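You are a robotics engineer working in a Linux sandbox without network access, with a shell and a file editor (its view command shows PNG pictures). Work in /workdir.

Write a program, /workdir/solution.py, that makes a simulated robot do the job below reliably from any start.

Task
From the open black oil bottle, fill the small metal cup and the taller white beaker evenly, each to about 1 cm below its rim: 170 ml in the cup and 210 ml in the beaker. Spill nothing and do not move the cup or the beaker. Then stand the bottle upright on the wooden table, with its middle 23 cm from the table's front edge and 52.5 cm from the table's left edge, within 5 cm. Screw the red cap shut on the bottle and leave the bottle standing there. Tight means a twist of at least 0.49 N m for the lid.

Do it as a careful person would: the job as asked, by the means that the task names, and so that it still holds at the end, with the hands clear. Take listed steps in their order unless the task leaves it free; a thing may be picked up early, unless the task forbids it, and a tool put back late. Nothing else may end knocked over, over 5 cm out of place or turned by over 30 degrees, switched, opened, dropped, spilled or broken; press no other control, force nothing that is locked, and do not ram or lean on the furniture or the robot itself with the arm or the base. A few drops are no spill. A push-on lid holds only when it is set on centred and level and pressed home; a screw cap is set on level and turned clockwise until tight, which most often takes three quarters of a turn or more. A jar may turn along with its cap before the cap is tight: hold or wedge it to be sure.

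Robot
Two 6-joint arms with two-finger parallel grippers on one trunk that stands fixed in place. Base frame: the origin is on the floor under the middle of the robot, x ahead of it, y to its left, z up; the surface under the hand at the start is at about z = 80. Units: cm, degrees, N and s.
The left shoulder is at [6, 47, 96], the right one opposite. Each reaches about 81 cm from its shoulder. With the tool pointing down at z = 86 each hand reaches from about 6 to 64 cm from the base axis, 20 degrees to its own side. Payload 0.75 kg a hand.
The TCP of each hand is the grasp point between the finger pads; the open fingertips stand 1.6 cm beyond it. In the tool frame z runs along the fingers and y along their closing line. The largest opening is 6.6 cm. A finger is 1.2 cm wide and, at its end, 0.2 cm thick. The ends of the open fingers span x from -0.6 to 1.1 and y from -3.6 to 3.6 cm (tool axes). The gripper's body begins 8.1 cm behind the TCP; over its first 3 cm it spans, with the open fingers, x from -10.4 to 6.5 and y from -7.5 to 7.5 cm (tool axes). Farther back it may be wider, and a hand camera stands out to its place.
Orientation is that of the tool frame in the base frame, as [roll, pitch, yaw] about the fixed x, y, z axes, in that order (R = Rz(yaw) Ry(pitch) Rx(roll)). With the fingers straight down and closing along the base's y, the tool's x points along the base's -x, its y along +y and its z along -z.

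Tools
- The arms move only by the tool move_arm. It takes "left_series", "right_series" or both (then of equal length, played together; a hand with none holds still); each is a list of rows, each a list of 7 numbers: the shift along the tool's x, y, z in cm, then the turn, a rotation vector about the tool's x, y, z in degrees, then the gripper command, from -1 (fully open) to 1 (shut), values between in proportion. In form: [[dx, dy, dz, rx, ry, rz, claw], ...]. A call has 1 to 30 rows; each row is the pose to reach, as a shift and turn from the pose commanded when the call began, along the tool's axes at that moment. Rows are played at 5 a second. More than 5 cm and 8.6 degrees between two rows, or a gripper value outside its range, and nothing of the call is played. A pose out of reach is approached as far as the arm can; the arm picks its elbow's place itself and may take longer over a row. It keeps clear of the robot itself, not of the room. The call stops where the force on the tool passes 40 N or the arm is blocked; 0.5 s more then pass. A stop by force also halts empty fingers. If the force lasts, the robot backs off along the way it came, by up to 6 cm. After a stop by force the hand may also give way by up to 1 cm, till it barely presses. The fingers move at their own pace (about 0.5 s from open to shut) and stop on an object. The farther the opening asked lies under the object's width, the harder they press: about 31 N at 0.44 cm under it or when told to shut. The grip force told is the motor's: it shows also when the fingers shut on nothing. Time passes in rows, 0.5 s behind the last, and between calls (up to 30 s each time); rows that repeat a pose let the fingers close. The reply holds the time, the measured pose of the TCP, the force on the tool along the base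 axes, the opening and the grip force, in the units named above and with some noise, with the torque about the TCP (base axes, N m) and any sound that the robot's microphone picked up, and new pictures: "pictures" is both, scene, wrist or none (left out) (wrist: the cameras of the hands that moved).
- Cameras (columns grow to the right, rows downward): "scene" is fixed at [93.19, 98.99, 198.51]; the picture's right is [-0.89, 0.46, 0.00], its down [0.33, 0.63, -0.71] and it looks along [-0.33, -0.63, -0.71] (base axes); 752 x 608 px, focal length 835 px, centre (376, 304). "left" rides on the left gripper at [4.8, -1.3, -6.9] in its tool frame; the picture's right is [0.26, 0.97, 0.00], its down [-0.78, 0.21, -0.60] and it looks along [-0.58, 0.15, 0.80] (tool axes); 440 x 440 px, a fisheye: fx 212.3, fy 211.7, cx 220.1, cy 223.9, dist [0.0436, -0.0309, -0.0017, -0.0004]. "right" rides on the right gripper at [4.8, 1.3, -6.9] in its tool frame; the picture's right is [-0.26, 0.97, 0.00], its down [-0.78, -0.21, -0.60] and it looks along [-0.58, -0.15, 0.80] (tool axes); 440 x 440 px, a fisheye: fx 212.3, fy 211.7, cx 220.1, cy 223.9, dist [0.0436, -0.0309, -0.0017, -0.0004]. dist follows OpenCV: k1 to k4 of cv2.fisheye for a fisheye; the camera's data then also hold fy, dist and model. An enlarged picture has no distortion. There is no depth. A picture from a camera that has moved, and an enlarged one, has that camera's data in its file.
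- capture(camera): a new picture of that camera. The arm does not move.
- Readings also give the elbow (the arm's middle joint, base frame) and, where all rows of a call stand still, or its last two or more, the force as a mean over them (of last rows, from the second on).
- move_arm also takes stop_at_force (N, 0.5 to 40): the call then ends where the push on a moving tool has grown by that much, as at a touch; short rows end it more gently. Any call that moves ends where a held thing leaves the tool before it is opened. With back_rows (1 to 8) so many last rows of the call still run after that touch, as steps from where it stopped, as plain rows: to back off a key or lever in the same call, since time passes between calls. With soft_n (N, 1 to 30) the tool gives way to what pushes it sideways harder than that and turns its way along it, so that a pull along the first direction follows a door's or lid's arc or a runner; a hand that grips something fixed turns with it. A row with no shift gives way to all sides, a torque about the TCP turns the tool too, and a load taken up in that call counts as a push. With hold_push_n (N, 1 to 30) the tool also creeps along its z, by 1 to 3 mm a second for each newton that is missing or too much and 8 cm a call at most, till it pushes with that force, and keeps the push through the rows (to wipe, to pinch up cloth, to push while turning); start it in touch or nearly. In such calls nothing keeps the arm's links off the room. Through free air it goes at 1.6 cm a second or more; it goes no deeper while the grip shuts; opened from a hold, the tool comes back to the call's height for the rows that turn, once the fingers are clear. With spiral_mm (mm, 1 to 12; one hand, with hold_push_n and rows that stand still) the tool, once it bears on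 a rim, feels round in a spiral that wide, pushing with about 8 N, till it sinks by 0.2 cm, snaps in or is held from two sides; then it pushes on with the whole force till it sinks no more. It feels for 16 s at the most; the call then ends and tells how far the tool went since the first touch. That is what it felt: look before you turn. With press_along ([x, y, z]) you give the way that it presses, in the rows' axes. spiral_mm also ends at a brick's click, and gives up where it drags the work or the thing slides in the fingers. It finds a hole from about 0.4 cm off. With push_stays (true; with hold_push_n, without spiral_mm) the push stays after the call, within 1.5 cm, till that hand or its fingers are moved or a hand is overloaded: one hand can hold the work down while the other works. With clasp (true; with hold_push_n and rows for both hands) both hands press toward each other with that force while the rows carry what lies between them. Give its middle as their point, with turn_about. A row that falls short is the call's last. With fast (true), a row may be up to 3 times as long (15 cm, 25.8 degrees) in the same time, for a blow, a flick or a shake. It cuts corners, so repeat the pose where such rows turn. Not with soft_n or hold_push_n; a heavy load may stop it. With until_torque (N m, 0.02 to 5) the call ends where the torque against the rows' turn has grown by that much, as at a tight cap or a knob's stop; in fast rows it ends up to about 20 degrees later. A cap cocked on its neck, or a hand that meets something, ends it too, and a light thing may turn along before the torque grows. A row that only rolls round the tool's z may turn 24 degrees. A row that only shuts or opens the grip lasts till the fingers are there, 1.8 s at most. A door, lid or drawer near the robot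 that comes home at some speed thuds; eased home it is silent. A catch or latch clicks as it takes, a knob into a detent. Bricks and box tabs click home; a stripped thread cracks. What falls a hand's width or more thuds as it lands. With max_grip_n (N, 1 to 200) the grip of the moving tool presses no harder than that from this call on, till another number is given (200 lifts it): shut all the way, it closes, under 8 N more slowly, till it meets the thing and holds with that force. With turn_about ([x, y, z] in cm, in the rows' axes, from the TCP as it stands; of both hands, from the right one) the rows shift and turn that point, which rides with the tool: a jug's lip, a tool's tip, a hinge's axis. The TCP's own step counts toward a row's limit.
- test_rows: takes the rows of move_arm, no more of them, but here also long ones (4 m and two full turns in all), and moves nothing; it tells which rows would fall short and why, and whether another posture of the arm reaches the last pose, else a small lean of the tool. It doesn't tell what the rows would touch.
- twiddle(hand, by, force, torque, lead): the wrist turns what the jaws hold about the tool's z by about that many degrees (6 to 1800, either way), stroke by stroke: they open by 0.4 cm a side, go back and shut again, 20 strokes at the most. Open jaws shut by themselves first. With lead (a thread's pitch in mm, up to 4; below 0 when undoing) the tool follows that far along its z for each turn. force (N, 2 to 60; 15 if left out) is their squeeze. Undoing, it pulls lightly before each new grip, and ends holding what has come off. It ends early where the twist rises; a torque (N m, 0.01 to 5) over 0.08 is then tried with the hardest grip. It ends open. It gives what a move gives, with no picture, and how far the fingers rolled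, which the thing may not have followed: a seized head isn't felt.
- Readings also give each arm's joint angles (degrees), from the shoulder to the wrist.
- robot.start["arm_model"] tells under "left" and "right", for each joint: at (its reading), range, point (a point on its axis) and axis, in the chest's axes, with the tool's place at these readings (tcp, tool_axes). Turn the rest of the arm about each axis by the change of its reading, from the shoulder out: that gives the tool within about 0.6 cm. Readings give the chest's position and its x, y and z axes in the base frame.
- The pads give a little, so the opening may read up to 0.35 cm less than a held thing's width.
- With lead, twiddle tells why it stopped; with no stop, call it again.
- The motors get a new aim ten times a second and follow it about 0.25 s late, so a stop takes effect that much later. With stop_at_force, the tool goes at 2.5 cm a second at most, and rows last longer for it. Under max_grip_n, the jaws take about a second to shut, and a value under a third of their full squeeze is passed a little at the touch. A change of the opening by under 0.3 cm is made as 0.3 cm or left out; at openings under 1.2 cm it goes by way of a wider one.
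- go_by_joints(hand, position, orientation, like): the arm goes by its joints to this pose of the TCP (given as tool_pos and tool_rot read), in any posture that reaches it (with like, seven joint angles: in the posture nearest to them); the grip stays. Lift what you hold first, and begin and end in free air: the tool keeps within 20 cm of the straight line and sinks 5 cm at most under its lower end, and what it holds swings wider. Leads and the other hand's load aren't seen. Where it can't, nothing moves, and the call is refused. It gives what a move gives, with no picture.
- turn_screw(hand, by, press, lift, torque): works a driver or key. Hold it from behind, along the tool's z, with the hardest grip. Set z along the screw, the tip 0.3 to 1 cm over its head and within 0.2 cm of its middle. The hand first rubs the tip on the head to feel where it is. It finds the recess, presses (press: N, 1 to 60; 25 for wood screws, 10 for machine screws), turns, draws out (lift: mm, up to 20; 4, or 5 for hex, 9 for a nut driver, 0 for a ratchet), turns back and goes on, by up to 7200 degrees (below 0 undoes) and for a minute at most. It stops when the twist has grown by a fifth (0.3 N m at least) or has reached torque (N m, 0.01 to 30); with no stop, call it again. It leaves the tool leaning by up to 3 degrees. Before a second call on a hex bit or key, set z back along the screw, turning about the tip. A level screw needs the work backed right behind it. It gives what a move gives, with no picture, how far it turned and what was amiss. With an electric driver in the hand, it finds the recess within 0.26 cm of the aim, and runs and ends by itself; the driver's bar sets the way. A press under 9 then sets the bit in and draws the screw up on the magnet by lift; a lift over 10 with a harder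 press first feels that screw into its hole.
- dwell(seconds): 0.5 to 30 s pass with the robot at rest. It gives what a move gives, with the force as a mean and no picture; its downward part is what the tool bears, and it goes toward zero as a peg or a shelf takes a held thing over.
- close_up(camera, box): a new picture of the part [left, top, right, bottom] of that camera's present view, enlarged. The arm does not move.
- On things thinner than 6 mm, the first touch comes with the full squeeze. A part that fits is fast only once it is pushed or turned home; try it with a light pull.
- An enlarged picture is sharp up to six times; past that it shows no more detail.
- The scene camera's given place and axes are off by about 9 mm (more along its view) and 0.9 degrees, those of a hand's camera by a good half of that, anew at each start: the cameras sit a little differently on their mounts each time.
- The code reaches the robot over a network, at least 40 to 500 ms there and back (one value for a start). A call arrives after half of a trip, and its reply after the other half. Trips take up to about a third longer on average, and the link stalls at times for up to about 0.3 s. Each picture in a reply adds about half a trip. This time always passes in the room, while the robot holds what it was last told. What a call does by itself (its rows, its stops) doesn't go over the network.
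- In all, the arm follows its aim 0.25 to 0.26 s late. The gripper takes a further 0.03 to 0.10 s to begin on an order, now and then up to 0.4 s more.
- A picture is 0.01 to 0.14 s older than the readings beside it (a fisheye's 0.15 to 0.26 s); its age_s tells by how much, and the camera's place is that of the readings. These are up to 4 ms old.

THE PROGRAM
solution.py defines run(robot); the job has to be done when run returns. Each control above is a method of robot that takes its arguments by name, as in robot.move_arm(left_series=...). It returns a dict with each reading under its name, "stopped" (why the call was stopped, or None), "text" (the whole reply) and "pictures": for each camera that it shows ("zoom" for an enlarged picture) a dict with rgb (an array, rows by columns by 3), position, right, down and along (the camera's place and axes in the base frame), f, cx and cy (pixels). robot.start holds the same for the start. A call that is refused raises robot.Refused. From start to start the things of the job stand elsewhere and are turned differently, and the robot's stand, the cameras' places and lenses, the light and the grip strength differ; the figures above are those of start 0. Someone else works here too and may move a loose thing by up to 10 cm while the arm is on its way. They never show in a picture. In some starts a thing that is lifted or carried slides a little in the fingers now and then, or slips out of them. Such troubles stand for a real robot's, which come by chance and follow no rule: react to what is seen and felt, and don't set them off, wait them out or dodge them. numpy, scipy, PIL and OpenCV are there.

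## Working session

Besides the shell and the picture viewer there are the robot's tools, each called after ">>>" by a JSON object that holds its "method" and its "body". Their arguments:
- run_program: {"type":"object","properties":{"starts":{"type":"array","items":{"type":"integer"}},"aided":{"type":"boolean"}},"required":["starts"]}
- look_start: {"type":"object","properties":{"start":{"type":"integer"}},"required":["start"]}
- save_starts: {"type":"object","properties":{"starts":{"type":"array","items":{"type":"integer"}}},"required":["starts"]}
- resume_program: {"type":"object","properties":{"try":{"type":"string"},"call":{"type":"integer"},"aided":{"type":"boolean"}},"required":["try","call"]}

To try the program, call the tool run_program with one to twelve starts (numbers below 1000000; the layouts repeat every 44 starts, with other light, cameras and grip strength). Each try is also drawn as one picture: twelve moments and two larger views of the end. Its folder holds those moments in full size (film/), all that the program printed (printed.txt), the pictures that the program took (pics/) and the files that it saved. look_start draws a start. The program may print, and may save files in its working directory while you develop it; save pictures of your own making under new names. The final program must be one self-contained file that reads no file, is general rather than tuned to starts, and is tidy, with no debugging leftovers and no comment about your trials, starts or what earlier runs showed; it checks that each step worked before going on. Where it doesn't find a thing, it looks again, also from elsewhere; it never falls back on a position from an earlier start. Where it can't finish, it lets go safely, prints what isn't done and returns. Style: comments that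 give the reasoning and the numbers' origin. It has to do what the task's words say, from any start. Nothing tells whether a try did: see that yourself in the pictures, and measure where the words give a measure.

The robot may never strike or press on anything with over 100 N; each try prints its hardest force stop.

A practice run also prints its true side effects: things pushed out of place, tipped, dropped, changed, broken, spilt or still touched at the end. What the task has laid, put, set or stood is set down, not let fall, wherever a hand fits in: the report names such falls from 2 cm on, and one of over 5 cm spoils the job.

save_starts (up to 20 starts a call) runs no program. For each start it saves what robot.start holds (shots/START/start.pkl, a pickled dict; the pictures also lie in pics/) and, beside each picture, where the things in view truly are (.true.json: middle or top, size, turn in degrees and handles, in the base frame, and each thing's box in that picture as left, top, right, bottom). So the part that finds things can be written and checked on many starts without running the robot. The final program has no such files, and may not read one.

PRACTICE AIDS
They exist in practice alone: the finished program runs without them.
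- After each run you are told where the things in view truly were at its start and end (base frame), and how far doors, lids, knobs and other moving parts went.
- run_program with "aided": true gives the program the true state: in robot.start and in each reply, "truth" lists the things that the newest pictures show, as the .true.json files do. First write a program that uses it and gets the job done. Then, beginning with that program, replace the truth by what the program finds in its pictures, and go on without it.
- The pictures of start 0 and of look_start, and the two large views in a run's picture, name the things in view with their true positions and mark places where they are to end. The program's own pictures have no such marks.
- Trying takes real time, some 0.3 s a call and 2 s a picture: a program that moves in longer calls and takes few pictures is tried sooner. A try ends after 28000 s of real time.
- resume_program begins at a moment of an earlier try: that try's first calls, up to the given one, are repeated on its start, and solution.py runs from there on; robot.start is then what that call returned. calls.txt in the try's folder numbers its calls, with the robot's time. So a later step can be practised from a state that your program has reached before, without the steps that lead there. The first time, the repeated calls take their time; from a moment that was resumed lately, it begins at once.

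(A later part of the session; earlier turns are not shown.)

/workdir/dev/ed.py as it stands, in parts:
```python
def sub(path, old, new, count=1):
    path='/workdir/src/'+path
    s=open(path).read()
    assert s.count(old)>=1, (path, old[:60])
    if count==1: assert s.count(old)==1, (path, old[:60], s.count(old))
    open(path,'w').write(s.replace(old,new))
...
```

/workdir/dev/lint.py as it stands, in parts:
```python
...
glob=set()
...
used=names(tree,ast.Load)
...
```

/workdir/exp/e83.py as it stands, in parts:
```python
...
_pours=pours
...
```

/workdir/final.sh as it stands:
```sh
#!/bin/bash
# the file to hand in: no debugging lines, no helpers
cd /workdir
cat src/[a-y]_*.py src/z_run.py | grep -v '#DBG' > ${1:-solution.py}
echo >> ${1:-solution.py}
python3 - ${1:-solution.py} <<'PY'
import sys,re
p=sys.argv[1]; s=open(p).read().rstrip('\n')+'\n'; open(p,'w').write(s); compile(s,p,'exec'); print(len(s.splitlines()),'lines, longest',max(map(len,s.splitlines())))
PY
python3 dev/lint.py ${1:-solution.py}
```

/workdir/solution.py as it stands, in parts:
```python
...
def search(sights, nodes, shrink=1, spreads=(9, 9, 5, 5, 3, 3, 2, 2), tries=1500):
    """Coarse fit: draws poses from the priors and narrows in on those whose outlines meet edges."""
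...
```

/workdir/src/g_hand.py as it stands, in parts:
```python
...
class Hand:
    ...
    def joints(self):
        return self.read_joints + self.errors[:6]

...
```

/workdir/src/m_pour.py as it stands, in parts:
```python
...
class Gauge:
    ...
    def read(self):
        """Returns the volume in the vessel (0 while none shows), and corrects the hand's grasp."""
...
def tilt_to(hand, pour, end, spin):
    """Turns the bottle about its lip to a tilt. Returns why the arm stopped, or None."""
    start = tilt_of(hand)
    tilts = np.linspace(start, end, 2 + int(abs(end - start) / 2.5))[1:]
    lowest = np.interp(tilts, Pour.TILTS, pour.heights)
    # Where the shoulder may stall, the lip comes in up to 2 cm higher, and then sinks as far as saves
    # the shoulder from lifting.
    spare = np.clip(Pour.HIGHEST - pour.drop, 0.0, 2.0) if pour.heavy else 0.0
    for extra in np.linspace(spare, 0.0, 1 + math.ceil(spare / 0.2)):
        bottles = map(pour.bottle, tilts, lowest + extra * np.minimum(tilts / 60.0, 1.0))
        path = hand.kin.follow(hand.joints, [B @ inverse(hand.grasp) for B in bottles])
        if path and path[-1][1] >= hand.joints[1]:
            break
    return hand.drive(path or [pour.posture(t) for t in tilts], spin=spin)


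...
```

```bash
cd /workdir; cut -c1-200 runs/061_start454105/log.txt | tail -52; grep -v miss runs/061_start454105/moves.txt | tail -42 | cut -c1-150; cut -c1-200 /tmp/s0.txt
```

```text
[12 2] off [-0.18 -0.59  0.  ] cam [ 58. -88. 159.] [array([-1. ,  0.4,  0.6, -0.4,  2.4,  3.9,  0.2, -0.5,  0.3]), array([-0.5, -0.2, -0.5,  3.7, -1.8,  2.7, -0.2, -0. , -0.2])]
[12 2] bottle [41.23 -9.49] [0.01 0.1 ] -0.2
[12 2] cup [ 58.72 -27.7 ] [ 0.   -0.01] 
[12 2] beaker [ 38.23 -24.24] [0.01 0.05] 
[12 2] cap None None 
[16 2] holds {(10.0, 11.0): 0.88, (0.0, 12.5): 0.88, (20.0, 12.5): 0.95} 2 [(0.88, (20.0, 12.5)), (0.35, (20.0, 12.5))] [-0.34 -0.34]
[16 2] travel left 0 27 [ -5. -14.  86.   0.  88.   0.]
[20 23] travel right 0 21 [  13.   40.   80.   66.   92. -122.]
[31 38] sight bottle 0.87 0.77 [ 0.03 -0.04] 0.8
[35 46] at r tcp [ 41.61 -10.28  93.08] op 6.61 0.1 [41.4, -9.0, 91.1] -63.0 0 False 
[36 48] shut r tcp [ 41.59 -10.28  93.12] op 5.74 32.7 [41.5, -9.0, 91.2] -63.0 0 False 
[37 50] lifted r tcp [ 41.7  -10.31  94.57] op 5.74 32.9 [41.5, -9.1, 92.6] -63.0 1 True 
[38 50] pours cup [(0.75, 240.0, -1, 1.0, 2.5, -0.03)]
[38 50] travel right 0 31 [ 42.  28.  78. 106. -68. -80.]
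[51 70] track 0.77 0.74 [-0.2  0.5  0.1  1.1]
[54 77]   tilt 80.00/79.56 V 0 Q 0.0 v 1.00 1.00 b 0.90 0.60 [0.6 0.2 0.1 1.1] depth 7.50 [-1.1 -0.2  4. ] 81
[56 79]   tilt 80.50/80.72 V 0 Q 0.0 v 0.98 1.00 b 0.89 0.60 [0.6 0.2 0.1 1.2] depth 7.50 [-0.7  0.   3.5] 82
[58 81]   tilt 80.88/80.76 V 0 Q 0.0 v 0.99 1.00 b 0.89 0.61 [0.6 0.2 0.1 1.1] depth 7.50 [-0.7 -0.   3.4] 82
[60 82]   tilt 81.24/80.86 V 0 Q 0.0 v 0.98 1.00 b 0.87 0.59 [0.6 0.2 0.1 1.5] depth 7.50 [-0.7 -0.   3.2] 82
[62 84]   tilt 81.58/81.18 V 0 Q 0.0 v 0.98 1.00 b 0.91 0.58 [0.6 0.2 0.1 1.4] depth 7.50 [-0.7 -0.   3.1] 82
[64 86]   tilt 81.96/82.06 V 0 Q 0.0 v 0.98 1.00 b 0.92 0.58 [0.6 0.1 0.1 1.6] depth 7.50 [-0.7 -0.   3. ] 83
[66 88]   tilt 82.30/82.16 V 0 Q 0.0 v 1.00 1.00 b 0.91 0.55 [0.7 0.1 0.1 1.6] depth 7.50 [-0.7  0.   2.7] 83
[68 89]   tilt 82.64/82.66 V 0 Q 0.0 v 0.98 1.00 b 0.93 0.57 [0.6 0.1 0.1 1.6] depth 7.50 [-0.7  0.   2.9] 84
[70 91]   tilt 82.98/83.02 V 0 Q 0.0 v 0.98 1.00 b 0.94 0.56 [0.6 0.1 0.1 1.6] depth 7.50 [-0.7  0.   2.8] 84
[72 93]   tilt 83.32/83.62 V 0 Q 0.0 v 0.98 1.00 b 0.95 0.55 [0.6 0.1 0.1 1.7] depth 7.50 [-0.7  0.   2.8] 85
[74 94]   tilt 83.66/83.49 V 0 Q 0.0 v 0.98 1.00 b 0.94 0.54 [0.6 0.1 0.1 1.7] depth 7.50 [-0.6  0.   2.8] 85
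[76 96]   tilt 84.00/83.81 V 0 Q 0.0 v 0.97 1.00 b 0.95 0.54 [0.6 0.1 0.1 1.6] depth 7.50 [-0.7  0.   2.7] 85
[78 98]   tilt 84.34/84.04 V 0 Q 0.0 v 0.98 1.00 b 0.95 0.52 [0.6 0.1 0.1 1.7] depth 7.50 [-0.7 -0.   2.2] 85
[80 100]   tilt 84.68/84.78 V 0 Q 0.0 v 0.97 1.00 b 0.95 0.53 [0.6 0.1 0.1 1.7] depth 7.50 [-0.5 -0.   2.3] 86
[82 101]   tilt 85.02/84.89 V 0 Q 0.0 v 0.98 1.00 b 0.96 0.55 [0.6 0.1 0.1 1.6] depth 7.50 [-0.7 -0.   2.6] 86
[84 103]   tilt 85.36/85.55 V 0 Q 0.0 v 0.96 1.00 b 0.95 0.53 [0.6 0.1 0.1 1.6] depth 7.50 [-0.7  0.   2.6] 87
[86 105]   tilt 85.70/85.42 V 12 Q 0.0 v 0.98 1.00 b 0.94 0.53 [0.6 0.1 0.1 1.6] depth 6.80 [-0.7  0.   2.6] 87
[88 106]   tilt 86.04/86.08 V 19 Q 4.3 v 0.97 1.00 b 0.96 0.51 [0.6 0.1 0.1 1.6] depth 6.50 [-0.6  0.1  2.5] 87
[90 108]   tilt 86.36/86.45 V 29 Q 4.9 v 0.98 1.00 b 0.95 0.53 [0.6 0.1 0.1 1.6] depth 6.11 [-0.8  0.1  2.6] 88
[92 110]   tilt 86.66/86.95 V 38 Q 5.1 v 0.97 1.00 b 0.95 0.54 [0.6 0.1 0.1 1.6] depth 5.72 [-0.8  0.   2.6] 88
[94 112]   tilt 86.99/87.17 V 53 Q 6.7 v 0.99 1.00 b 0.96 0.53 [0.6 0.1 0.1 1.6] depth 5.12 [-0.8  0.1  2.6] 88
[96 113]   tilt 87.24/87.48 V 63 Q 7.2 v 0.97 1.00 b 0.96 0.52 [0.7 0.1 0.1 1.6] depth 4.73 [-0.8  0.1  2.6] 89
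[98 115]   tilt 87.47/87.42 V 75 Q 6.1 v 0.98 1.00 b 0.97 0.51 [0.6 0.1 0.1 1.5] depth 4.25 [-0.6  0.   2.6] 88
[100 117]   tilt 87.77/88.20 V 85 Q 6.3 v 0.98 1.00 b 0.97 0.53 [0.6 0.1 0.1 1.5] depth 3.86 [-0.9  0.   2.7] 89
[102 119]   tilt 88.03/87.79 V 99 Q 7.0 v 0.97 1.00 b 0.98 0.51 [0.6 0.1 0.2 1.6] depth 3.35 [-0.6  0.1  2.5] 89
[104 120]   tilt 88.27/88.53 V 108 Q 6.9 v 0.98 1.00 b 0.95 0.53 [0.6 0.1 0.1 1.6] depth 2.99 [-0.8  0.   2.5] 90
[106 122]   tilt 88.51/88.67 V 119 Q 6.1 v 0.98 1.00 b 0.95 0.53 [0.6 0.1 0.1 1.6] depth 2.60 [-0.7 -0.1  2.5] 90
[108 124]   tilt 88.78/88.57 V 129 Q 6.2 v 0.97 1.00 b 0.95 0.52 [0.6 0.1 0.1 1.6] depth 2.24 [-0.6 -0.   2.3] 90
[110 126]   tilt 88.98/89.16 V 138 Q 5.3 v 0.98 1.00 b 0.96 0.52 [0.6 0.1 0.1 1.6] depth 1.94 [-0.8  0.   2.6] 90
[112 127]   tilt 89.12/89.44 V 151 Q 6.2 v 0.98 1.00 b 0.95 0.51 [0.6 0.1 0.1 1.5] depth 1.49 [-0.6  0.3  2.5] 91
[114 129]   tilt 89.03/88.54 V 159 Q 6.0 v 0.99 1.00 b 0.97 0.52 [0.6 0.1 0.1 1.6] depth 1.22 [-0.6  0.   2.6] 90
[117 134] settled cup 163.4 v 0.98 1.00 b 0.93 0.55 [0.6 0.1 0.1 1.7] depth 1.07
[119 143] travel right 0 42 [-30. -14.  86.   0.  37.   1.]
[127 157] MEASURE cup depth 1.07 V 163 (match 0.96 seen 1.00) beaker depth 9.00 V -8 (match 1.00 seen 1.00)
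39 r 22 q [ 33.5  25.5  83.7  87.8  13.2 -99. ] cmd-q [ 0.1 -2.7 -0.6  0.2 -0.3  0.4] F [4.1, 3.2, -5.4] M [-0.15, -0.06, -0.19] op 5.74 
43 r 18 q [ 41.   27.5  78.5 105.  -66.4 -86.3] cmd-q [-0.2 -2.3 -0.7 -1.1  0.2  0.1] F [-5.5, -4.6, -9.0] M [-0.06, -0.12, 0.11] op 5.74 
45 r 5 q [ 41.2  27.6  78.  106.  -70.8 -85.5] cmd-q [-0.1 -2.2 -0.6 -1.1 -0.2  0. ] F [1.0, 1.2, -5.1] M [0.18, 0.24, 0.09] op 5.74 
48 r 24 q [ 41.6  37.7  81.9  87.1 -58.2 -22.6] cmd-q [-0.1 -2.4 -1.1 -0.7 -0.5  0.5] F [3.3, 4.7, -6.3] M [-0.27, 0.07, -0.25] op 5.74 
52 r 18 q [ 42.2  47.6  81.4  69.1 -63.3  24.6] cmd-q [-0.2 -2.7 -0.4 -0.6 -0.3  0.9] F [10.3, 9.8, -9.9] M [-0.31, -0.03, -0.07] op 5.74 
53 r 8 q [ 42.   47.9  81.8  68.3 -63.9  29.5] cmd-q [-0.  -2.8 -0.6 -1.1 -0.4  1. ] F [-8.5, -8.4, -6.7] M [-0.27, 0.08, 0.12] op 5.74 
55 r 5 q [ 41.5  47.9  83.2  66.2 -64.4  32.6] cmd-q [-0.  -2.5 -0.6 -0.6 -0.4  0.6] F [11.0, 10.5, -10.0] M [-0.22, 0.05, -0.28] op 5.74 
57 r 4 q [ 41.6  47.9  83.3  66.3 -64.2  32.7] cmd-q [-0.1 -2.4 -0.7 -0.8 -0.6  0.8] F [5.0, 5.5, -9.4] M [-0.21, -0.04, -0.23] op 5.74 
59 r 4 q [ 41.6  48.2  83.   66.5 -64.4  32.8] cmd-q [-0.1 -2.7 -0.4 -1.1 -0.5  1.2] F [-6.0, -6.3, -5.4] M [-0.27, 0.14, 0.23] op 5.74 
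61 r 4 q [ 41.6  48.3  83.2  65.8 -64.7  33.5] cmd-q [-0.1 -2.6 -0.6 -0.7 -0.4  1. ] F [-2.7, -1.3, -5.5] M [-0.24, 0.26, 0.11] op 5.74 
63 r 4 q [ 41.6  48.4  83.1  65.8 -64.8  34.4] cmd-q [-0.1 -2.6 -0.6 -0.7 -0.4  0.5] F [-1.6, -1.8, -7.0] M [-0.01, 0.51, 0.22] op 5.74 
65 r 4 q [ 41.6  48.6  83.   66.  -64.8  34.6] cmd-q [-0.  -2.6 -0.6 -1.  -0.6  0.7] F [12.6, 11.1, -10.6] M [-0.12, 0.42, 0.01] op 5.74 
67 r 4 q [ 41.6  48.6  83.   65.3 -65.3  35.3] cmd-q [-0.  -2.4 -0.7 -0.5 -0.4  0.6] F [7.9, 6.8, -10.2] M [-0.28, -0.05, 0.01] op 5.74 
69 r 4 q [ 41.6  48.6  83.1  65.4 -65.2  35.6] cmd-q [-0.  -2.2 -0.8 -0.4 -0.5  0.6] F [1.4, 1.2, -6.2] M [-0.22, 0.0, 0.0] op 5.74 
71 r 4 q [ 41.6  48.6  82.9  65.6 -65.4  36. ] cmd-q [-0.  -2.4 -0.7 -0.5 -0.3  0.3] F [4.5, 3.4, -7.1] M [-0.08, 0.23, -0.11] op 5.74 
73 r 4 q [ 41.6  48.6  83.   65.8 -65.4  35.9] cmd-q [ 0.  -2.4 -0.8 -0.6 -0.4  0.7] F [0.9, 1.6, -7.1] M [-0.26, -0.05, -0.16] op 5.74 
75 r 4 q [ 41.6  48.7  82.9  65.7 -65.5  36.2] cmd-q [-0.  -2.4 -0.7 -0.7 -0.4  0.8] F [-3.8, -2.1, -6.9] M [-0.32, -0.12, -0.1] op 5.74 
77 r 4 q [ 41.7  49.3  82.8  65.3 -65.8  37. ] cmd-q [-0.1 -2.8 -0.6 -0.5 -0.3  0.6] F [-0.5, -0.1, -7.8] M [-0.24, -0.12, -0.08] op 5.74 
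79 r 4 q [ 41.6  48.9  83.2  65.5 -65.9  37.7] cmd-q [-0.  -2.6 -1.  -0.7 -0.2  0.3] F [-3.1, -4.4, -6.9] M [-0.22, 0.11, 0.17] op 5.74 
81 r 4 q [ 41.6  48.7  83.1  65.1 -65.9  37.6] cmd-q [-0.  -2.4 -1.  -0.5 -0.3  0.6] F [-7.6, -6.1, -4.7] M [-0.25, 0.06, 0.04] op 5.74 
83 r 4 q [ 41.6  48.7  82.8  65.4 -65.9  38. ] cmd-q [-0.  -2.3 -0.8 -0.8 -0.4  0.6] F [-3.4, -2.4, -6.3] M [-0.29, -0.23, -0.16] op 5.74 
85 r 4 q [ 41.6  48.9  82.8  65.2 -66.1  38. ] cmd-q [-0.  -2.5 -0.7 -0.8 -0.3  0.9] F [-6.6, -5.7, -5.4] M [-0.19, 0.07, 0.09] op 5.74 
87 r 4 q [ 41.5  48.7  83.1  65.  -66.1  38.9] cmd-q [ 0.1 -2.4 -0.9 -0.8 -0.4  0.6] F [-6.1, -6.5, -5.9] M [-0.25, -0.11, -0.02] op 5.74 
89 r 4 q [ 41.6  48.7  82.8  64.8 -66.1  39.1] cmd-q [ 0.  -2.4 -0.7 -0.6 -0.4  0.7] F [-10.0, -9.5, -3.8] M [-0.06, 0.25, 0.17] op 5.74 
91 r 4 q [ 41.7  48.7  82.7  64.9 -66.2  39.4] cmd-q [-0.  -2.4 -0.4 -0.8 -0.4  0.7] F [-5.3, -5.4, -3.5] M [-0.14, 0.36, 0.23] op 5.74 
93 r 4 q [ 41.5  48.8  82.7  64.6 -66.1  39.8] cmd-q [ 0.1 -2.5 -0.2 -0.6 -0.5  0.7] F [-0.6, 1.6, -7.6] M [-0.11, -0.11, -0.34] op 5.74 
95 r 4 q [ 41.6  48.7  82.8  64.7 -66.4  40.1] cmd-q [ 0.  -2.5 -0.2 -0.7 -0.4  0.6] F [-10.8, -10.4, -3.2] M [-0.14, 0.23, 0.26] op 5.74 
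97 r 4 q [ 41.5  48.4  83.5  64.6 -66.3  40.4] cmd-q [ 0.1 -2.2 -0.7 -0.7 -0.5  0.6] F [-4.6, -4.1, -5.9] M [-0.19, 0.0, 0.09] op 5.74 
99 r 4 q [ 41.6  48.6  82.8  64.5 -66.4  40.8] cmd-q [ 0.  -2.4 -0.1 -0.7 -0.5  0.5] F [0.6, -0.1, -4.6] M [-0.12, 0.38, 0.26] op 5.74 
101 r 4 q [ 41.5  48.6  83.2  64.5 -66.5  40.7] cmd-q [ 0.1 -2.4 -0.4 -0.7 -0.4  0.9] F [-7.2, -5.4, -5.6] M [-0.25, -0.25, -0.09] op 5.74 
103 r 4 q [ 41.6  48.6  83.1  64.2 -66.6  41.4] cmd-q [ 0.1 -2.4 -0.2 -0.5 -0.4  0.4] F [0.4, -1.0, -5.0] M [-0.13, 0.14, 0.15] op 5.74 
105 r 4 q [ 41.7  48.6  83.1  64.6 -66.7  41.4] cmd-q [-0.  -2.4 -0.2 -0.8 -0.3  0.6] F [1.4, -0.9, -5.0] M [-0.12, 0.33, 0.39] op 5.74 
107 r 4 q [ 41.6  48.6  83.5  64.3 -66.7  41.7] cmd-q [ 0.  -2.4 -0.5 -0.8 -0.4  0.5] F [-5.7, -6.2, -6.0] M [-0.14, 0.12, 0.24] op 5.74 
109 r 4 q [ 41.7  48.5  83.   64.1 -66.8  41.9] cmd-q [ 0.  -2.4 -0.1 -0.7 -0.4  0.6] F [-1.5, -3.3, -4.1] M [-0.07, 0.32, 0.3] op 5.74 
111 r 4 q [ 41.3  48.4  83.4  63.8 -66.7  42.6] cmd-q [ 0.4 -2.4 -0.4 -0.4 -0.5  0.1] F [2.1, 2.2, -6.2] M [-0.06, 0.09, -0.23] op 5.71 
113 r 4 q [ 41.6  48.5  83.2  64.4 -66.8  41.4] cmd-q [ 0.1 -2.4 -0.3 -0.8 -0.3  1. ] F [-1.2, 0.2, -6.3] M [-0.1, -0.08, -0.35] op 5.71 
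115 r 6 q [ 41.8  48.6  83.1  66.6 -65.1  33.5] cmd-q [-0.1 -2.4 -0.6 -0.8 -0.3  0.7] F [9.8, 9.7, -9.7] M [-0.08, 0.15, -0.08] op 5.71 
118 r 30 q [ 41.3  27.7  78.4 104.  -70.4 -81.4] cmd-q [-0.1 -3.4 -0.4 -0.7 -0.2 -0.2] F [13.9, 12.1, -7.5] M [0.22, 0.02, 0.31] op 5.71 
119 r 7 q [ 41.2  27.4  78.4 104.2 -70.7 -84.5] cmd-q [ 0.1 -2.  -0.5 -0.9 -0.4  0.2] F [-9.3, -9.5, -9.9] M [-0.03, -0.14, 0.33] op 5.71 
120 r 26 q [ 11.3 -15.4 105.9  74.6 -18.7 -70.9] cmd-q [-0.  -1.6 -1.  -0.  -0.1  0.1] F [4.0, -0.6, -5.9] M [-0.19, 0.23, 0.41] op 5.71 
121 r 9 q [  3.3 -21.5 102.4  51.4   6.1 -51.2] cmd-q [ 0.3 -1.4 -0.5 -2.2 -0.3  2.7] F [9.4, 0.8, 2.0] M [-0.13, -0.04, -0.19] op 5.71 
122 r 24 q [-30.1 -13.9  85.3  -0.4  33.2  -4. ] cmd-q [ 0.  -1.5 -0.5  0.1 -0.1  0.1] F [5.0, -5.1, -0.3] M [-0.09, -0.37, 0.07] op 5.71 
0 0  ok [] [8s]
1 1  ok ['shift'] [16s]
2 2  ok ['shift', 'cup:scene seen 0.53 heavy True drop 2.5'] [13s]
3 3  ok [] [7s]
4 4  ok ['shift', 'cup:scene seen 1.00 heavy True drop 4.3'] [10s]
5 5  ok ['shift'] [14s]
6 6  ok ['shift'] [13s]
7 7  ok [] [6s]
8 8  ok ['shift'] [15s]
9 9  ok [] [8s]
10 10  ok ['shift'] [13s]
11 11  ok ['cup:scene seen 1.00 heavy True drop 2.5'] [8s]
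12 12  ok [] [9s]
13 13  ok ['shift'] [14s]
14 14  ok ['shift', 'cup:scene seen 0.87 heavy True drop 2.5'] [11s]
15 15  ok ['shift'] [14s]
16 16  ok ['shift'] [14s]
17 17  ok [] [8s]
18 18  ok [] [8s]
19 19  ok [] [8s]
20 20  ok ['shift', 'cup:scene seen 0.00 heavy True drop 5.0'] [11s]
21 21  ok ['shift'] [14s]
22 22  ok ['shift'] [11s]
23 23  ok [] [6s]
24 24  ok [] [7s]
25 25  ok [] [7s]
26 26  ok ['shift'] [12s]
27 27  ok ['shift', 'cup:scene seen 1.00 heavy True drop 5.5'] [8s]
28 28  ok ['shift'] [14s]
29 29  ok ['shift'] [13s]
30 30  ok [] [12s]
31 31  ok [] [7s]
32 32  ok ['cup:scene seen 0.83 heavy True drop 4.8'] [5s]
33 33  ok [] [7s]
34 34  ok [] [6s]
35 35  ok ['shift'] [12s]
36 36  ok [] [8s]
37 37  ok ['cup:scene seen 0.67 heavy True drop 2.5'] [6s]
38 38  ok [] [8s]
39 39  ok ['cup:scene seen 1.00 heavy True drop 2.9'] [5s]
40 40  ok [] [8s]
41 41  ok ['shift'] [12s]
42 42  ok ['shift', 'cup:scene seen 0.53 heavy True drop 2.5'] [13s]
43 43  ok ['shift', 'cup:scene seen 1.00 heavy True drop 2.5'] [12s]
```

```bash
cd /workdir && python3 - <<'E'
exec(open('/workdir/dev/ed.py').read())
sub('m_pour.py','if path and path[-1][1] >= hand.joints[1]:','if path and path[-1][1] > hand.joints[1] - 0.2:')
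sub('m_pour.py','''and then sinks as far as saves
    # the shoulder from lifting.''','''and then sinks as far as saves
    # the shoulder from lifting by more than 0.2 degrees at a time.''')
E
cat > exp/e84.py <<'E'

# the first attempt as before: the heavy pour, cup first, without the spare height
_order=pouring_order; FIRST=[True]
pouring_order=lambda sc:[sc.cup,sc.beaker] if FIRST[0] else _order(sc)
_approach=approach; _pours=pours
def pours(sc,v,g,poured=0.0):
    o=_pours(sc,v,g,poured)
    if FIRST[0] and v is sc.cup and sc.rig.right.held:
        o=[x for x in o if x[1].way==240.0 and x[1].side==-1][:1] or o; o[0][1].heavy=False
    return o
def approach(sc,v):
    r=_approach(sc,v); FIRST[0]=False; return r
E
./build.sh exp/common.py src/z_run.py exp/e84.py
```

```text
2810 solution.py
```

>>> {"method": "run_program", "body": {"starts": [454105], "aided": true}}

```text
start 454105: the program ran to its end; ended at 498 s after 355 calls; force stops 2, the hardest at 40 N; side effects: none; picture: runs/062_start454105/film.png
truly, at the start (base frame, cm): motor oil bottle middle [41.4, -9.0, 91.1], turned -63.0 degrees; oil cup middle [58.9, -27.1, 83.8], turned -160.0 degrees; coolant beaker middle [38.4, -23.7, 84.5], turned 80.0 degrees; long wooden table top [55.0, 7.5, 80.0], turned 90.0 degrees; lid middle [34.0, 5.0, 81.1], turned 90.0 degrees
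truly, at the end (base frame, cm): motor oil bottle middle [47.8, 7.8, 91.1], turned -106.0 degrees; oil cup middle [58.9, -27.1, 83.8], turned -160.0 degrees; coolant beaker middle [38.4, -23.7, 84.5], turned 80.0 degrees; long wooden table top [55.0, 7.5, 80.0], turned 90.0 degrees
cup depth 0.86 V 170 (match 0.96 seen 1.00) beaker depth 1.04 V 217 (match 1.00 seen 1.00)
Cup and beaker are filled, and the bottle stands at its place with the cap tight.
```

```bash
cd /workdir; grep -v "  tilt " runs/062_start454105/log.txt | cut -c1-210 | tail -62
```

```text
[12 2] off [-0.18 -0.59  0.  ] cam [ 58. -88. 159.] [array([-1. ,  0.4,  0.6, -0.4,  2.3,  3.9,  0.1, -0.6,  0.3]), array([-0.5, -0.2, -0.5,  3.7, -1.8,  2.7, -0.2,  0. , -0.2])]
[12 2] bottle [41.23 -9.49] [0.01 0.1 ] -0.2
[12 2] cup [ 58.72 -27.7 ] [ 0.   -0.01] 
[12 2] beaker [ 38.23 -24.24] [0.01 0.05] 
[12 2] cap None None 
[16 2] holds {(10.0, 11.0): 0.88, (0.0, 12.5): 0.88, (20.0, 12.5): 0.95} 2 [(0.88, (20.0, 12.5)), (0.36, (20.0, 12.5))] [-0.34 -0.34]
[16 2] travel left 0 27 [ -5. -14.  86.   0.  88.   0.]
[20 21] travel right 0 21 [  13.   40.   80.   66.   92. -122.]
[31 36] sight bottle 0.91 0.76 [ 0.03 -0.05] 0.9
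[38 48] at r tcp [ 41.56 -10.29  93.04] op 6.61 0.0 [41.4, -9.0, 91.1] -63.0 0 False 
[39 50] shut r tcp [ 41.55 -10.29  93.05] op 5.74 32.6 [41.4, -9.0, 91.2] -63.0 0 False 
[40 52] lifted r tcp [ 41.72 -10.36  94.65] op 5.74 32.8 [41.6, -9.1, 92.7] -63.0 1 True 
[41 52] pours cup [(0.73, 240.0, -1, 1.0, 2.5, -0.02)]
[41 52] travel right 0 31 [ 42.  28.  78. 105. -68. -80.]
[54 72] track 0.79 0.79 [-0.   0.6  0.1  1.2]
[58 81]    TEXT move_arm stopped in row 4 (right hand): the force on the tool passed its limit at 40 N (the readings are from after the stop); the commanded pose is now the measured one []
[59 82] STALL right 2.21
[60 87]    TEXT move_arm stopped in row 25 (right hand): the force on the tool passed its limit at 40 N (the readings are from after the stop); the commanded pose is now the measured one []
[61 88] STALL right 2.2
[64 105] SETBACK fill_first the right arm stopped: stopped in row 4 (right hand): the force on the tool passed its limit at 40 N (the readings are from after the stop); the commanded pose is now the measured on
[66 105] pours cup [(0.98, 315.0, -1, 0.8, 4.1, -0.2), (0.94, 315.0, -1, 0.8, 4.1, -0.2), (0.86, 307.5, -1, 0.83, 4.4, -0.19), (0.82, 307.5, -1, 0.83, 4.4, -0.19)]
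[66 105] travel right 0 21 [  12.    8.  108.   98.   32. -111.]
[77 122] track 0.65 0.36 [ 0.1  0.3 -0.   0.9]
[153 193] settled cup 169.6 v 0.95 0.84 b 0.96 0.38 [0.2 0.1 0.6 1. ] depth 0.86
[156 203] saved first 156
[157 203] pours beaker [(1.28, 352.5, -1, 0.83, 2.5, -0.91), (1.27, 345.0, -1, 0.83, 2.5, -0.94), (1.27, 337.5, -1, 0.83, 2.5, -0.95), (1.26, 330.0, -1, 0.83, 2.5, -0.93)]
[157 203] travel right 0 8 [   8.  -11.  128.   80.   68. -113.]
[166 215] track 0.93 0.22 [-0.2 -0.   0.3  0.2]
[236 281] settled beaker 216.7 v 0.98 0.66 b 0.96 0.35 [-0.2  0.1  0.3  0.6] depth 1.04
[239 292] saved second 239
[240 292] cap 55.0 [0.89, 0.89, 0.89, 0.88]
[240 292] travel left 0 19 [ 40.  22. 100.  43.  50. -91.]
[248 302] sight cap 1.0 1.0 [ 0.04 -0.04] 0.0
[251 309] at l tcp [33.98  4.86 82.24] op 6.61 0.0 [34.0, 5.0, 81.1] 90.0 0 False 
[252 310] shut l tcp [34.07  4.84 82.27] op 3.83 32.5 [34.1, 5.0, 81.1] 90.0 0 False 
[253 313] lifted l tcp [34.01  4.86 83.96] op 3.83 32.9 [34.1, 5.0, 82.8] 90.0 0 True 
[253 313] travel left 0 14 [  26.    7.  128.  128.  -22. -104.]
[257 321] travel right 0 18 [ 45.  33.  72.  77.  29. -86.]
[261 328] stand [0. 0. 0.] 75.0
[265 331] track 0.98 0.56 [-0.4  0.1  0.1 -0.2]
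[271 343] down 1.10 r tcp [47.8   6.1  92.75] op 5.71 32.1 [48.0, 7.9, 91.2] -105.0 0 True 
[274 347] regrip r tcp [47.78  6.13 92.82] op 5.71 33.2 [48.0, 8.0, 91.2] -105.0 0 False 
[276 347] stood 1.0 0.49 [0.1  0.58] 0.1
[277 348] saved stood 277
[277 348] stroke 9 55.223412431792156
[277 348] travel left 0 27 [43. 21. 67. -0. 58.  0.]
[284 360] mouth 0.99 1.0 [-0.15 -0.19  0.35] cap 1.00 0.70 [ 0.1  0.  -0.2 -0.4]
[289 366] mouth 0.94 0.77 [-0.16 -0.12  0.25] cap 1.00 0.71 [ 0.1  0.  -0.2 -0.7]
[294 374] close [-0.   -0.    0.05] l tcp [ 47.5    7.52 105.11] op 3.83 33.2 [47.9, 8.0, 104.0] 152.0 1 True 
[301 386] sunk 2.05 [ 0.14 -0.08] l tcp [ 47.64   7.44 103.01] op 3.83 32.9 [48.0, 7.9, 101.8] 152.0 0 True 
[301 386] sunk at last 2.05 l tcp [ 47.64   7.44 103.01] op 3.83 32.9 [48.0, 7.9, 101.8] 152.0 0 True 
[305 396] 15:0.04(-0.03/0.1/3.83) 30:-0.16(0.12/-0.16/3.83) 45:0.01(0.0/0.06/3.83) 60:0.20(-0.13/0.28/3.83) l tcp [ 47.85   7.52 102.96] op 3.83 33.6 [47.9, 7.9, 101.8] 93.0 0 True 
[313 414] 75:0.03(-0.01/0.06/3.83) 90:-0.10(0.11/-0.07/3.83) 105:0.02(-0.03/0.02/3.83) 120:-0.13(0.09/-0.16/3.83) l tcp [ 47.86   7.5  102.46] op 3.83 33.3 [47.9, 7.9, 101.7] 33.0 0 True 
[320 431] 135:0.05(-0.03/0.07/3.77) 150:0.03(0.0/0.06/3.77) 165:0.17(-0.09/0.26/3.77) 180:0.13(-0.05/0.22/3.77) l tcp [ 47.82   7.49 102.53] op 3.77 32.6 [47.9, 7.9, 101.7] -27.0 0 True 
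[327 448] 195:-0.02(0.06/0.03/3.83) 210:0.14(-0.05/0.22/3.83) 225:0.16(-0.05/0.28/3.83) 240:0.08(0.04/0.22/3.83) l tcp [ 47.79   7.41 102.41] op 3.83 33.0 [47.9, 7.9, 101.6] -86.0 0 True 
[337 469] 255:0.27(-0.21/0.33/3.83) 270:0.57(-0.5/0.66/3.83) 285:0.71(-0.6/0.84/3.77) 300:0.83(-0.61/1.07/3.8) l tcp [ 47.85   7.39 102.49] op 3.8 32.7 [48.0, 8.2, 101.6] -120.0 1 True 
[340 474] travel left 0 21 [ -5. -14.  86.   0.  88.   0.]
[346 488] travel right 0 18 [ -5. -14.  86.   0.  88.   0.]
[354 497] MEASURE cup depth 0.86 V 170 (match 0.96 seen 1.00) beaker depth 1.04 V 217 (match 1.00 seen 1.00)
[354 497] END []
```

```bash
cd /workdir && ./final.sh && cp solution.py final_v3.py && diff final_v2.py final_v3.py | grep '^>' | cut -c1-120; grep -c -i "trial\|truth\|DBG\|open(\|imwrite\|pickle" solution.py; python3 - <<'E'
import random,glob,re
random.seed(9); used={int(re.search(r'start(\d+)',d).group(1)) for d in glob.glob('/workdir/runs/*start*')}
def pick(L=None):
    while True:
        s=random.randrange(1000,10**6)
        if s not in used and (L is None or s%44==L): used.add(s); return s
a=[pick(L) for L in (4,None,27,None,32,None,14,None,41,None,None)]; print(a,[s%44 for s in a])
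b=[pick() for _ in range(11)]; print(b,[s%44 for s in b])
E
```

```text
2664 lines, longest 108
unused globals []
unused local eye in visible
unused methods []
unread attrs []
> # With a fuller bottle or a stiffer joint it may stall from 0.1 less on.
>         self.strength = EASY_BURDEN     # the burden that the shoulder lifts freely; a stall lowers it
>     def overload(self, q, load):
>         return self.kin.burden(q, load) - self.strength
> 
>         overload = [self.overload(q, self.load) for q in knots[1:]]
>         burden = self.kin.burden(self.joints, self.load)
>         if not pressing and burden > EASY_BURDEN - 0.15 and self.joints[1] > joints[-1][1] + 1.0:
>             self.strength = min(self.strength, burden - 0.2)    # the shoulder has stayed behind
>         self.kin, self.strength, self.opening, self.load = hand.kin, hand.strength, opening, load
>         return self.kin.burden(q, self.weight) - self.strength
>     HIGHEST = 6.0   # from a lip higher above the rim, it would come too near the far wall
>         self.heights = self.path = None
>         self.heavy = False      # whether the shoulder may fail to lift on this path
>     @property
>     def drop(self):
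>         """How high the lip is above the rim when the oil begins to run."""
>         return np.interp(85.0, self.TILTS, self.heights)
> 
>             for path, _ in space.paths(poses, 1.2) if draft.drop < Pour.HIGHEST else []:
>                 overload = max(map(space.overload, path))
>                 pour.path, pour.heavy = path, overload > -0.1
>                 grade = min(1.0, spare / 15.0) + min(seen, 0.7) - 0.15 * pour.drop
>                 grade -= 2.0 * space.strain(path) + np.interp(overload, [-0.15, -0.05], [0.0, 0.3])
>     easy = options and not options[0][1].heavy
>             grade -= 4.0 * max(0.0, rig.right.overload(takes[0][2][0], bottle.weight) + 0.07)
>     return np.interp(hand.overload(q, hand.load), [0.0, 0.08], [2.0, 0.5])
>         overloads = [hand.overload(path[0], bottle.weight) for _, _, path in ways]
>     lowest = np.interp(tilts, Pour.TILTS, pour.heights)
>     # Where the shoulder may stall, the lip comes in up to 2 cm higher, and then sinks as far as saves
>     # the shoulder from lifting by more than 0.2 degrees at a time.
>     spare = np.clip(Pour.HIGHEST - pour.drop, 0.0, 2.0) if pour.heavy else 0.0
>     for extra in np.linspace(spare, 0.0, 1 + math.ceil(spare / 0.2)):
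>         bottles = map(pour.bottle, tilts, lowest + extra * np.minimum(tilts / 60.0, 1.0))
>         path = hand.kin.follow(hand.joints, [B @ inverse(hand.grasp) for B in bottles])
>         if path and path[-1][1] > hand.joints[1] - 0.2:
>             break
>             for _ in range(3):
>                 if not tilt_to(hand, pour, scene.dry_tilt - 6.0, 25.0):
>                     break
> def fill_first(scene):
>     """Fills one of the two vessels and returns the other. The order is weighed anew at each attempt,
>     since a stall of the shoulder may change it."""
>     locate(scene, [scene.cup, scene.beaker])
>     first, second = pouring_order(scene)
>     fill(scene, first, [second])
>     return second
> 
> 
>         second = attempt(fill_first, scene)
0
[236196, 761958, 390263, 864105, 655940, 494084, 79258, 984701, 139653, 315728, 41780] [4, 10, 27, 33, 32, 8, 14, 25, 41, 28, 24]
[840153, 196753, 371610, 825483, 946553, 423800, 976889, 8605, 920155, 965663, 318437] [17, 29, 30, 43, 25, 36, 1, 25, 27, 39, 9]
```

>>> {"method": "run_program", "body": {"starts": [236196,761958,390263,864105,655940,494084,79258,984701,139653,315728,41780]}}

```text
start 236196: the program ran to its end; ended at 512 s after 360 calls; force stops 0; side effects: none; picture: runs/063_start236196/film.png
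truly, at the start (base frame, cm): motor oil bottle middle [62.1, 8.9, 91.1], turned -47.0 degrees; oil cup middle [71.6, -10.3, 83.8], turned 156.0 degrees; coolant beaker middle [53.5, -12.3, 84.5], turned -36.0 degrees; long wooden table top [50.0, 2.5, 80.0], turned 90.0 degrees; lid middle [41.2, 13.0, 81.1], turned 90.0 degrees
truly, at the end (base frame, cm): motor oil bottle middle [42.7, 2.3, 91.1], turned 29.0 degrees; oil cup middle [71.6, -10.3, 83.8], turned 156.0 degrees; coolant beaker middle [53.5, -12.3, 84.5], turned -36.0 degrees; long wooden table top [50.0, 2.5, 80.0], turned 90.0 degrees
Cup and beaker are filled, and the bottle stands at its place with the cap tight.

start 761958: the program ran to its end; ended at 507 s after 343 calls; force stops 0; side effects: none; picture: runs/063_start761958/film.png
truly, at the start (base frame, cm): motor oil bottle middle [37.9, 15.2, 91.1], turned -64.0 degrees; oil cup middle [45.2, 0.5, 83.8], turned -171.0 degrees; coolant beaker middle [37.2, -19.2, 84.5], turned 179.0 degrees; long wooden table top [50.0, 12.5, 80.0], turned 90.0 degrees; lid middle [24.1, 23.0, 81.1], turned 90.0 degrees
truly, at the end (base frame, cm): motor oil bottle middle [42.9, 13.2, 91.1], turned -106.0 degrees; oil cup middle [45.2, 0.5, 83.8], turned -171.0 degrees; coolant beaker middle [37.2, -19.2, 84.5], turned 179.0 degrees; long wooden table top [50.0, 12.5, 80.0], turned 90.0 degrees; lid middle [42.9, 13.2, 101.5], turned -58.0 degrees
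Cup and beaker are filled, and the bottle stands at its place with the cap tight.

start 390263: the program ran to its end; ended at 463 s after 329 calls; force stops 0; side effects: none; picture: runs/063_start390263/film.png
truly, at the start (base frame, cm): motor oil bottle middle [66.8, 9.5, 91.1], turned -131.0 degrees; oil cup middle [68.6, -6.3, 83.8], turned 65.0 degrees; coolant beaker middle [54.9, -18.8, 84.5], turned 18.0 degrees; long wooden table top [50.0, 7.5, 80.0], turned 90.0 degrees; lid middle [47.1, 18.0, 81.1], turned 90.0 degrees
truly, at the end (base frame, cm): motor oil bottle middle [42.8, 7.6, 91.1], turned -91.0 degrees; oil cup middle [68.6, -6.3, 83.8], turned 65.0 degrees; coolant beaker middle [54.9, -18.8, 84.5], turned 18.0 degrees; long wooden table top [50.0, 7.5, 80.0], turned 90.0 degrees
Cup and beaker are filled, and the bottle stands at its place with the cap tight.

start 864105: the program ran to its end; ended at 461 s after 317 calls; force stops 0; side effects: none; picture: runs/063_start864105/film.png
truly, at the start (base frame, cm): motor oil bottle middle [28.1, -5.6, 91.1], turned 18.0 degrees; oil cup middle [56.5, -18.0, 83.8], turned -179.0 degrees; coolant beaker middle [41.3, -18.3, 84.5], turned 84.0 degrees; long wooden table top [50.0, 7.5, 80.0], turned 90.0 degrees; lid middle [29.0, 12.5, 81.1], turned 90.0 degrees
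truly, at the end (base frame, cm): motor oil bottle middle [43.0, 8.1, 91.1], turned 96.0 degrees; oil cup middle [56.5, -18.0, 83.8], turned -179.0 degrees; coolant beaker middle [41.3, -18.3, 84.5], turned 84.0 degrees; long wooden table top [50.0, 7.5, 80.0], turned 90.0 degrees; lid middle [43.0, 8.1, 101.6], turned -92.0 degrees
Cup and beaker are filled, and the bottle stands at its place with the cap tight.

start 655940: the program ran to its end; ended at 492 s after 303 calls; force stops 0; side effects: none; picture: runs/063_start655940/film.png
truly, at the start (base frame, cm): motor oil bottle middle [44.6, -8.2, 91.1], turned 36.0 degrees; oil cup middle [73.4, -12.5, 83.8], turned -18.0 degrees; coolant beaker middle [65.3, -24.7, 84.5], turned -4.0 degrees; long wooden table top [50.0, -2.5, 80.0], turned 90.0 degrees; lid middle [44.3, 8.0, 81.1], turned 90.0 degrees
truly, at the end (base frame, cm): motor oil bottle middle [43.5, -3.0, 91.1], turned 103.0 degrees; oil cup middle [73.4, -12.5, 83.8], turned -18.0 degrees; coolant beaker middle [65.3, -24.7, 84.5], turned -4.0 degrees; long wooden table top [50.0, -2.5, 80.0], turned 90.0 degrees
Cup and beaker are filled, and the bottle stands at its place with the cap tight.

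start 494084: the program ran to its end; ended at 554 s after 311 calls; force stops 0; side effects: none; picture: runs/063_start494084/film.png
truly, at the start (base frame, cm): motor oil bottle middle [33.6, 17.2, 91.1], turned -63.0 degrees; oil cup middle [51.9, -6.8, 83.8], turned -42.0 degrees; coolant beaker middle [32.5, -20.2, 84.5], turned 22.0 degrees; long wooden table top [50.0, 7.5, 80.0], turned 90.0 degrees; lid middle [22.1, 18.0, 81.1], turned 90.0 degrees
truly, at the end (base frame, cm): motor oil bottle middle [42.8, 7.8, 91.1], turned -150.0 degrees; oil cup middle [51.9, -6.8, 83.8], turned -42.0 degrees; coolant beaker middle [32.5, -20.2, 84.5], turned 22.0 degrees; long wooden table top [50.0, 7.5, 80.0], turned 90.0 degrees
Cup and beaker are filled, and the bottle stands at its place with the cap tight.

start 79258: the program ran to its end; ended at 515 s after 340 calls; force stops 0; side effects: none; picture: runs/063_start79258/film.png
truly, at the start (base frame, cm): motor oil bottle middle [44.1, 14.9, 91.1], turned -116.0 degrees; oil cup middle [57.9, 4.9, 83.8], turned -128.0 degrees; coolant beaker middle [45.0, -21.2, 84.5], turned -161.0 degrees; long wooden table top [50.0, 7.5, 80.0], turned 90.0 degrees; lid middle [24.9, 18.0, 81.1], turned 90.0 degrees
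truly, at the end (base frame, cm): motor oil bottle middle [43.2, 7.6, 91.1], turned -111.0 degrees; oil cup middle [57.9, 4.9, 83.8], turned -128.0 degrees; coolant beaker middle [45.0, -21.2, 84.5], turned -161.0 degrees; long wooden table top [50.0, 7.5, 80.0], turned 90.0 degrees
Cup and beaker are filled, and the bottle stands at its place with the cap tight.

start 984701: the program ran to its end; ended at 532 s after 269 calls; force stops 0; side effects: none; picture: runs/063_start984701/film.png
truly, at the start (base frame, cm): motor oil bottle middle [41.4, -9.0, 91.1], turned -63.0 degrees; oil cup middle [58.9, -27.1, 83.8], turned -160.0 degrees; coolant beaker middle [38.4, -23.7, 84.5], turned 80.0 degrees; long wooden table top [55.0, 7.5, 80.0], turned 90.0 degrees; lid middle [34.0, 5.0, 81.1], turned 90.0 degrees
truly, at the end (base frame, cm): motor oil bottle middle [47.8, 8.0, 91.1], turned -100.0 degrees; oil cup middle [58.9, -27.1, 83.8], turned -160.0 degrees; coolant beaker middle [38.4, -23.7, 84.5], turned 80.0 degrees; long wooden table top [55.0, 7.5, 80.0], turned 90.0 degrees
Cup and beaker are filled, and the bottle stands at its place with the cap tight.

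start 139653: the program ran to its end; ended at 514 s after 311 calls; force stops 0; side effects: none; picture: runs/063_start139653/film.png
truly, at the start (base frame, cm): motor oil bottle middle [46.8, 1.6, 91.1], turned 119.0 degrees; oil cup middle [62.8, -11.1, 83.8], turned 117.0 degrees; coolant beaker middle [33.5, -7.9, 84.5], turned 91.0 degrees; long wooden table top [50.0, 7.5, 80.0], turned 90.0 degrees; lid middle [29.0, 10.3, 81.1], turned 90.0 degrees
truly, at the end (base frame, cm): motor oil bottle middle [43.2, 7.7, 91.1], turned 89.0 degrees; oil cup middle [62.8, -11.1, 83.8], turned 117.0 degrees; coolant beaker middle [33.5, -7.9, 84.5], turned 91.0 degrees; long wooden table top [50.0, 7.5, 80.0], turned 90.0 degrees
Cup and beaker are filled, and the bottle stands at its place with the cap tight.

start 315728: the program ran to its end; ended at 506 s after 344 calls; force stops 0; side effects: none; picture: runs/063_start315728/film.png
truly, at the start (base frame, cm): motor oil bottle middle [31.2, 7.3, 91.1], turned 154.0 degrees; oil cup middle [56.5, 3.0, 83.8], turned -59.0 degrees; coolant beaker middle [51.7, -8.3, 84.5], turned 132.0 degrees; long wooden table top [55.0, 22.5, 80.0], turned 90.0 degrees; lid middle [34.0, 22.4, 81.1], turned 90.0 degrees
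truly, at the end (base frame, cm): motor oil bottle middle [46.3, 19.8, 91.1], turned -114.0 degrees; oil cup middle [56.5, 3.0, 83.8], turned -59.0 degrees; coolant beaker middle [51.7, -8.3, 84.5], turned 132.0 degrees; long wooden table top [55.0, 22.5, 80.0], turned 90.0 degrees; lid middle [46.3, 19.8, 101.5], turned -81.0 degrees
Cup and beaker are filled, and the bottle stands at its place with the cap tight.

start 41780: the program ran to its end; ended at 445 s after 294 calls; force stops 0; side effects: none; picture: runs/063_start41780/film.png
truly, at the start (base frame, cm): motor oil bottle middle [45.9, -6.7, 91.1], turned -15.0 degrees; oil cup middle [62.8, -20.5, 83.8], turned 162.0 degrees; coolant beaker middle [33.6, -19.2, 84.5], turned -104.0 degrees; long wooden table top [55.0, 12.5, 80.0], turned 90.0 degrees; lid middle [34.0, 7.1, 81.1], turned 90.0 degrees
truly, at the end (base frame, cm): motor oil bottle middle [48.3, 12.4, 91.1], turned 81.0 degrees; oil cup middle [62.8, -20.5, 83.8], turned 162.0 degrees; coolant beaker middle [33.6, -19.2, 84.5], turned -104.0 degrees; long wooden table top [55.0, 12.5, 80.0], turned 90.0 degrees; lid middle [48.3, 12.4, 101.5], turned -117.0 degrees
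Cup and beaker are filled, and the bottle stands at its place with the cap tight.
```

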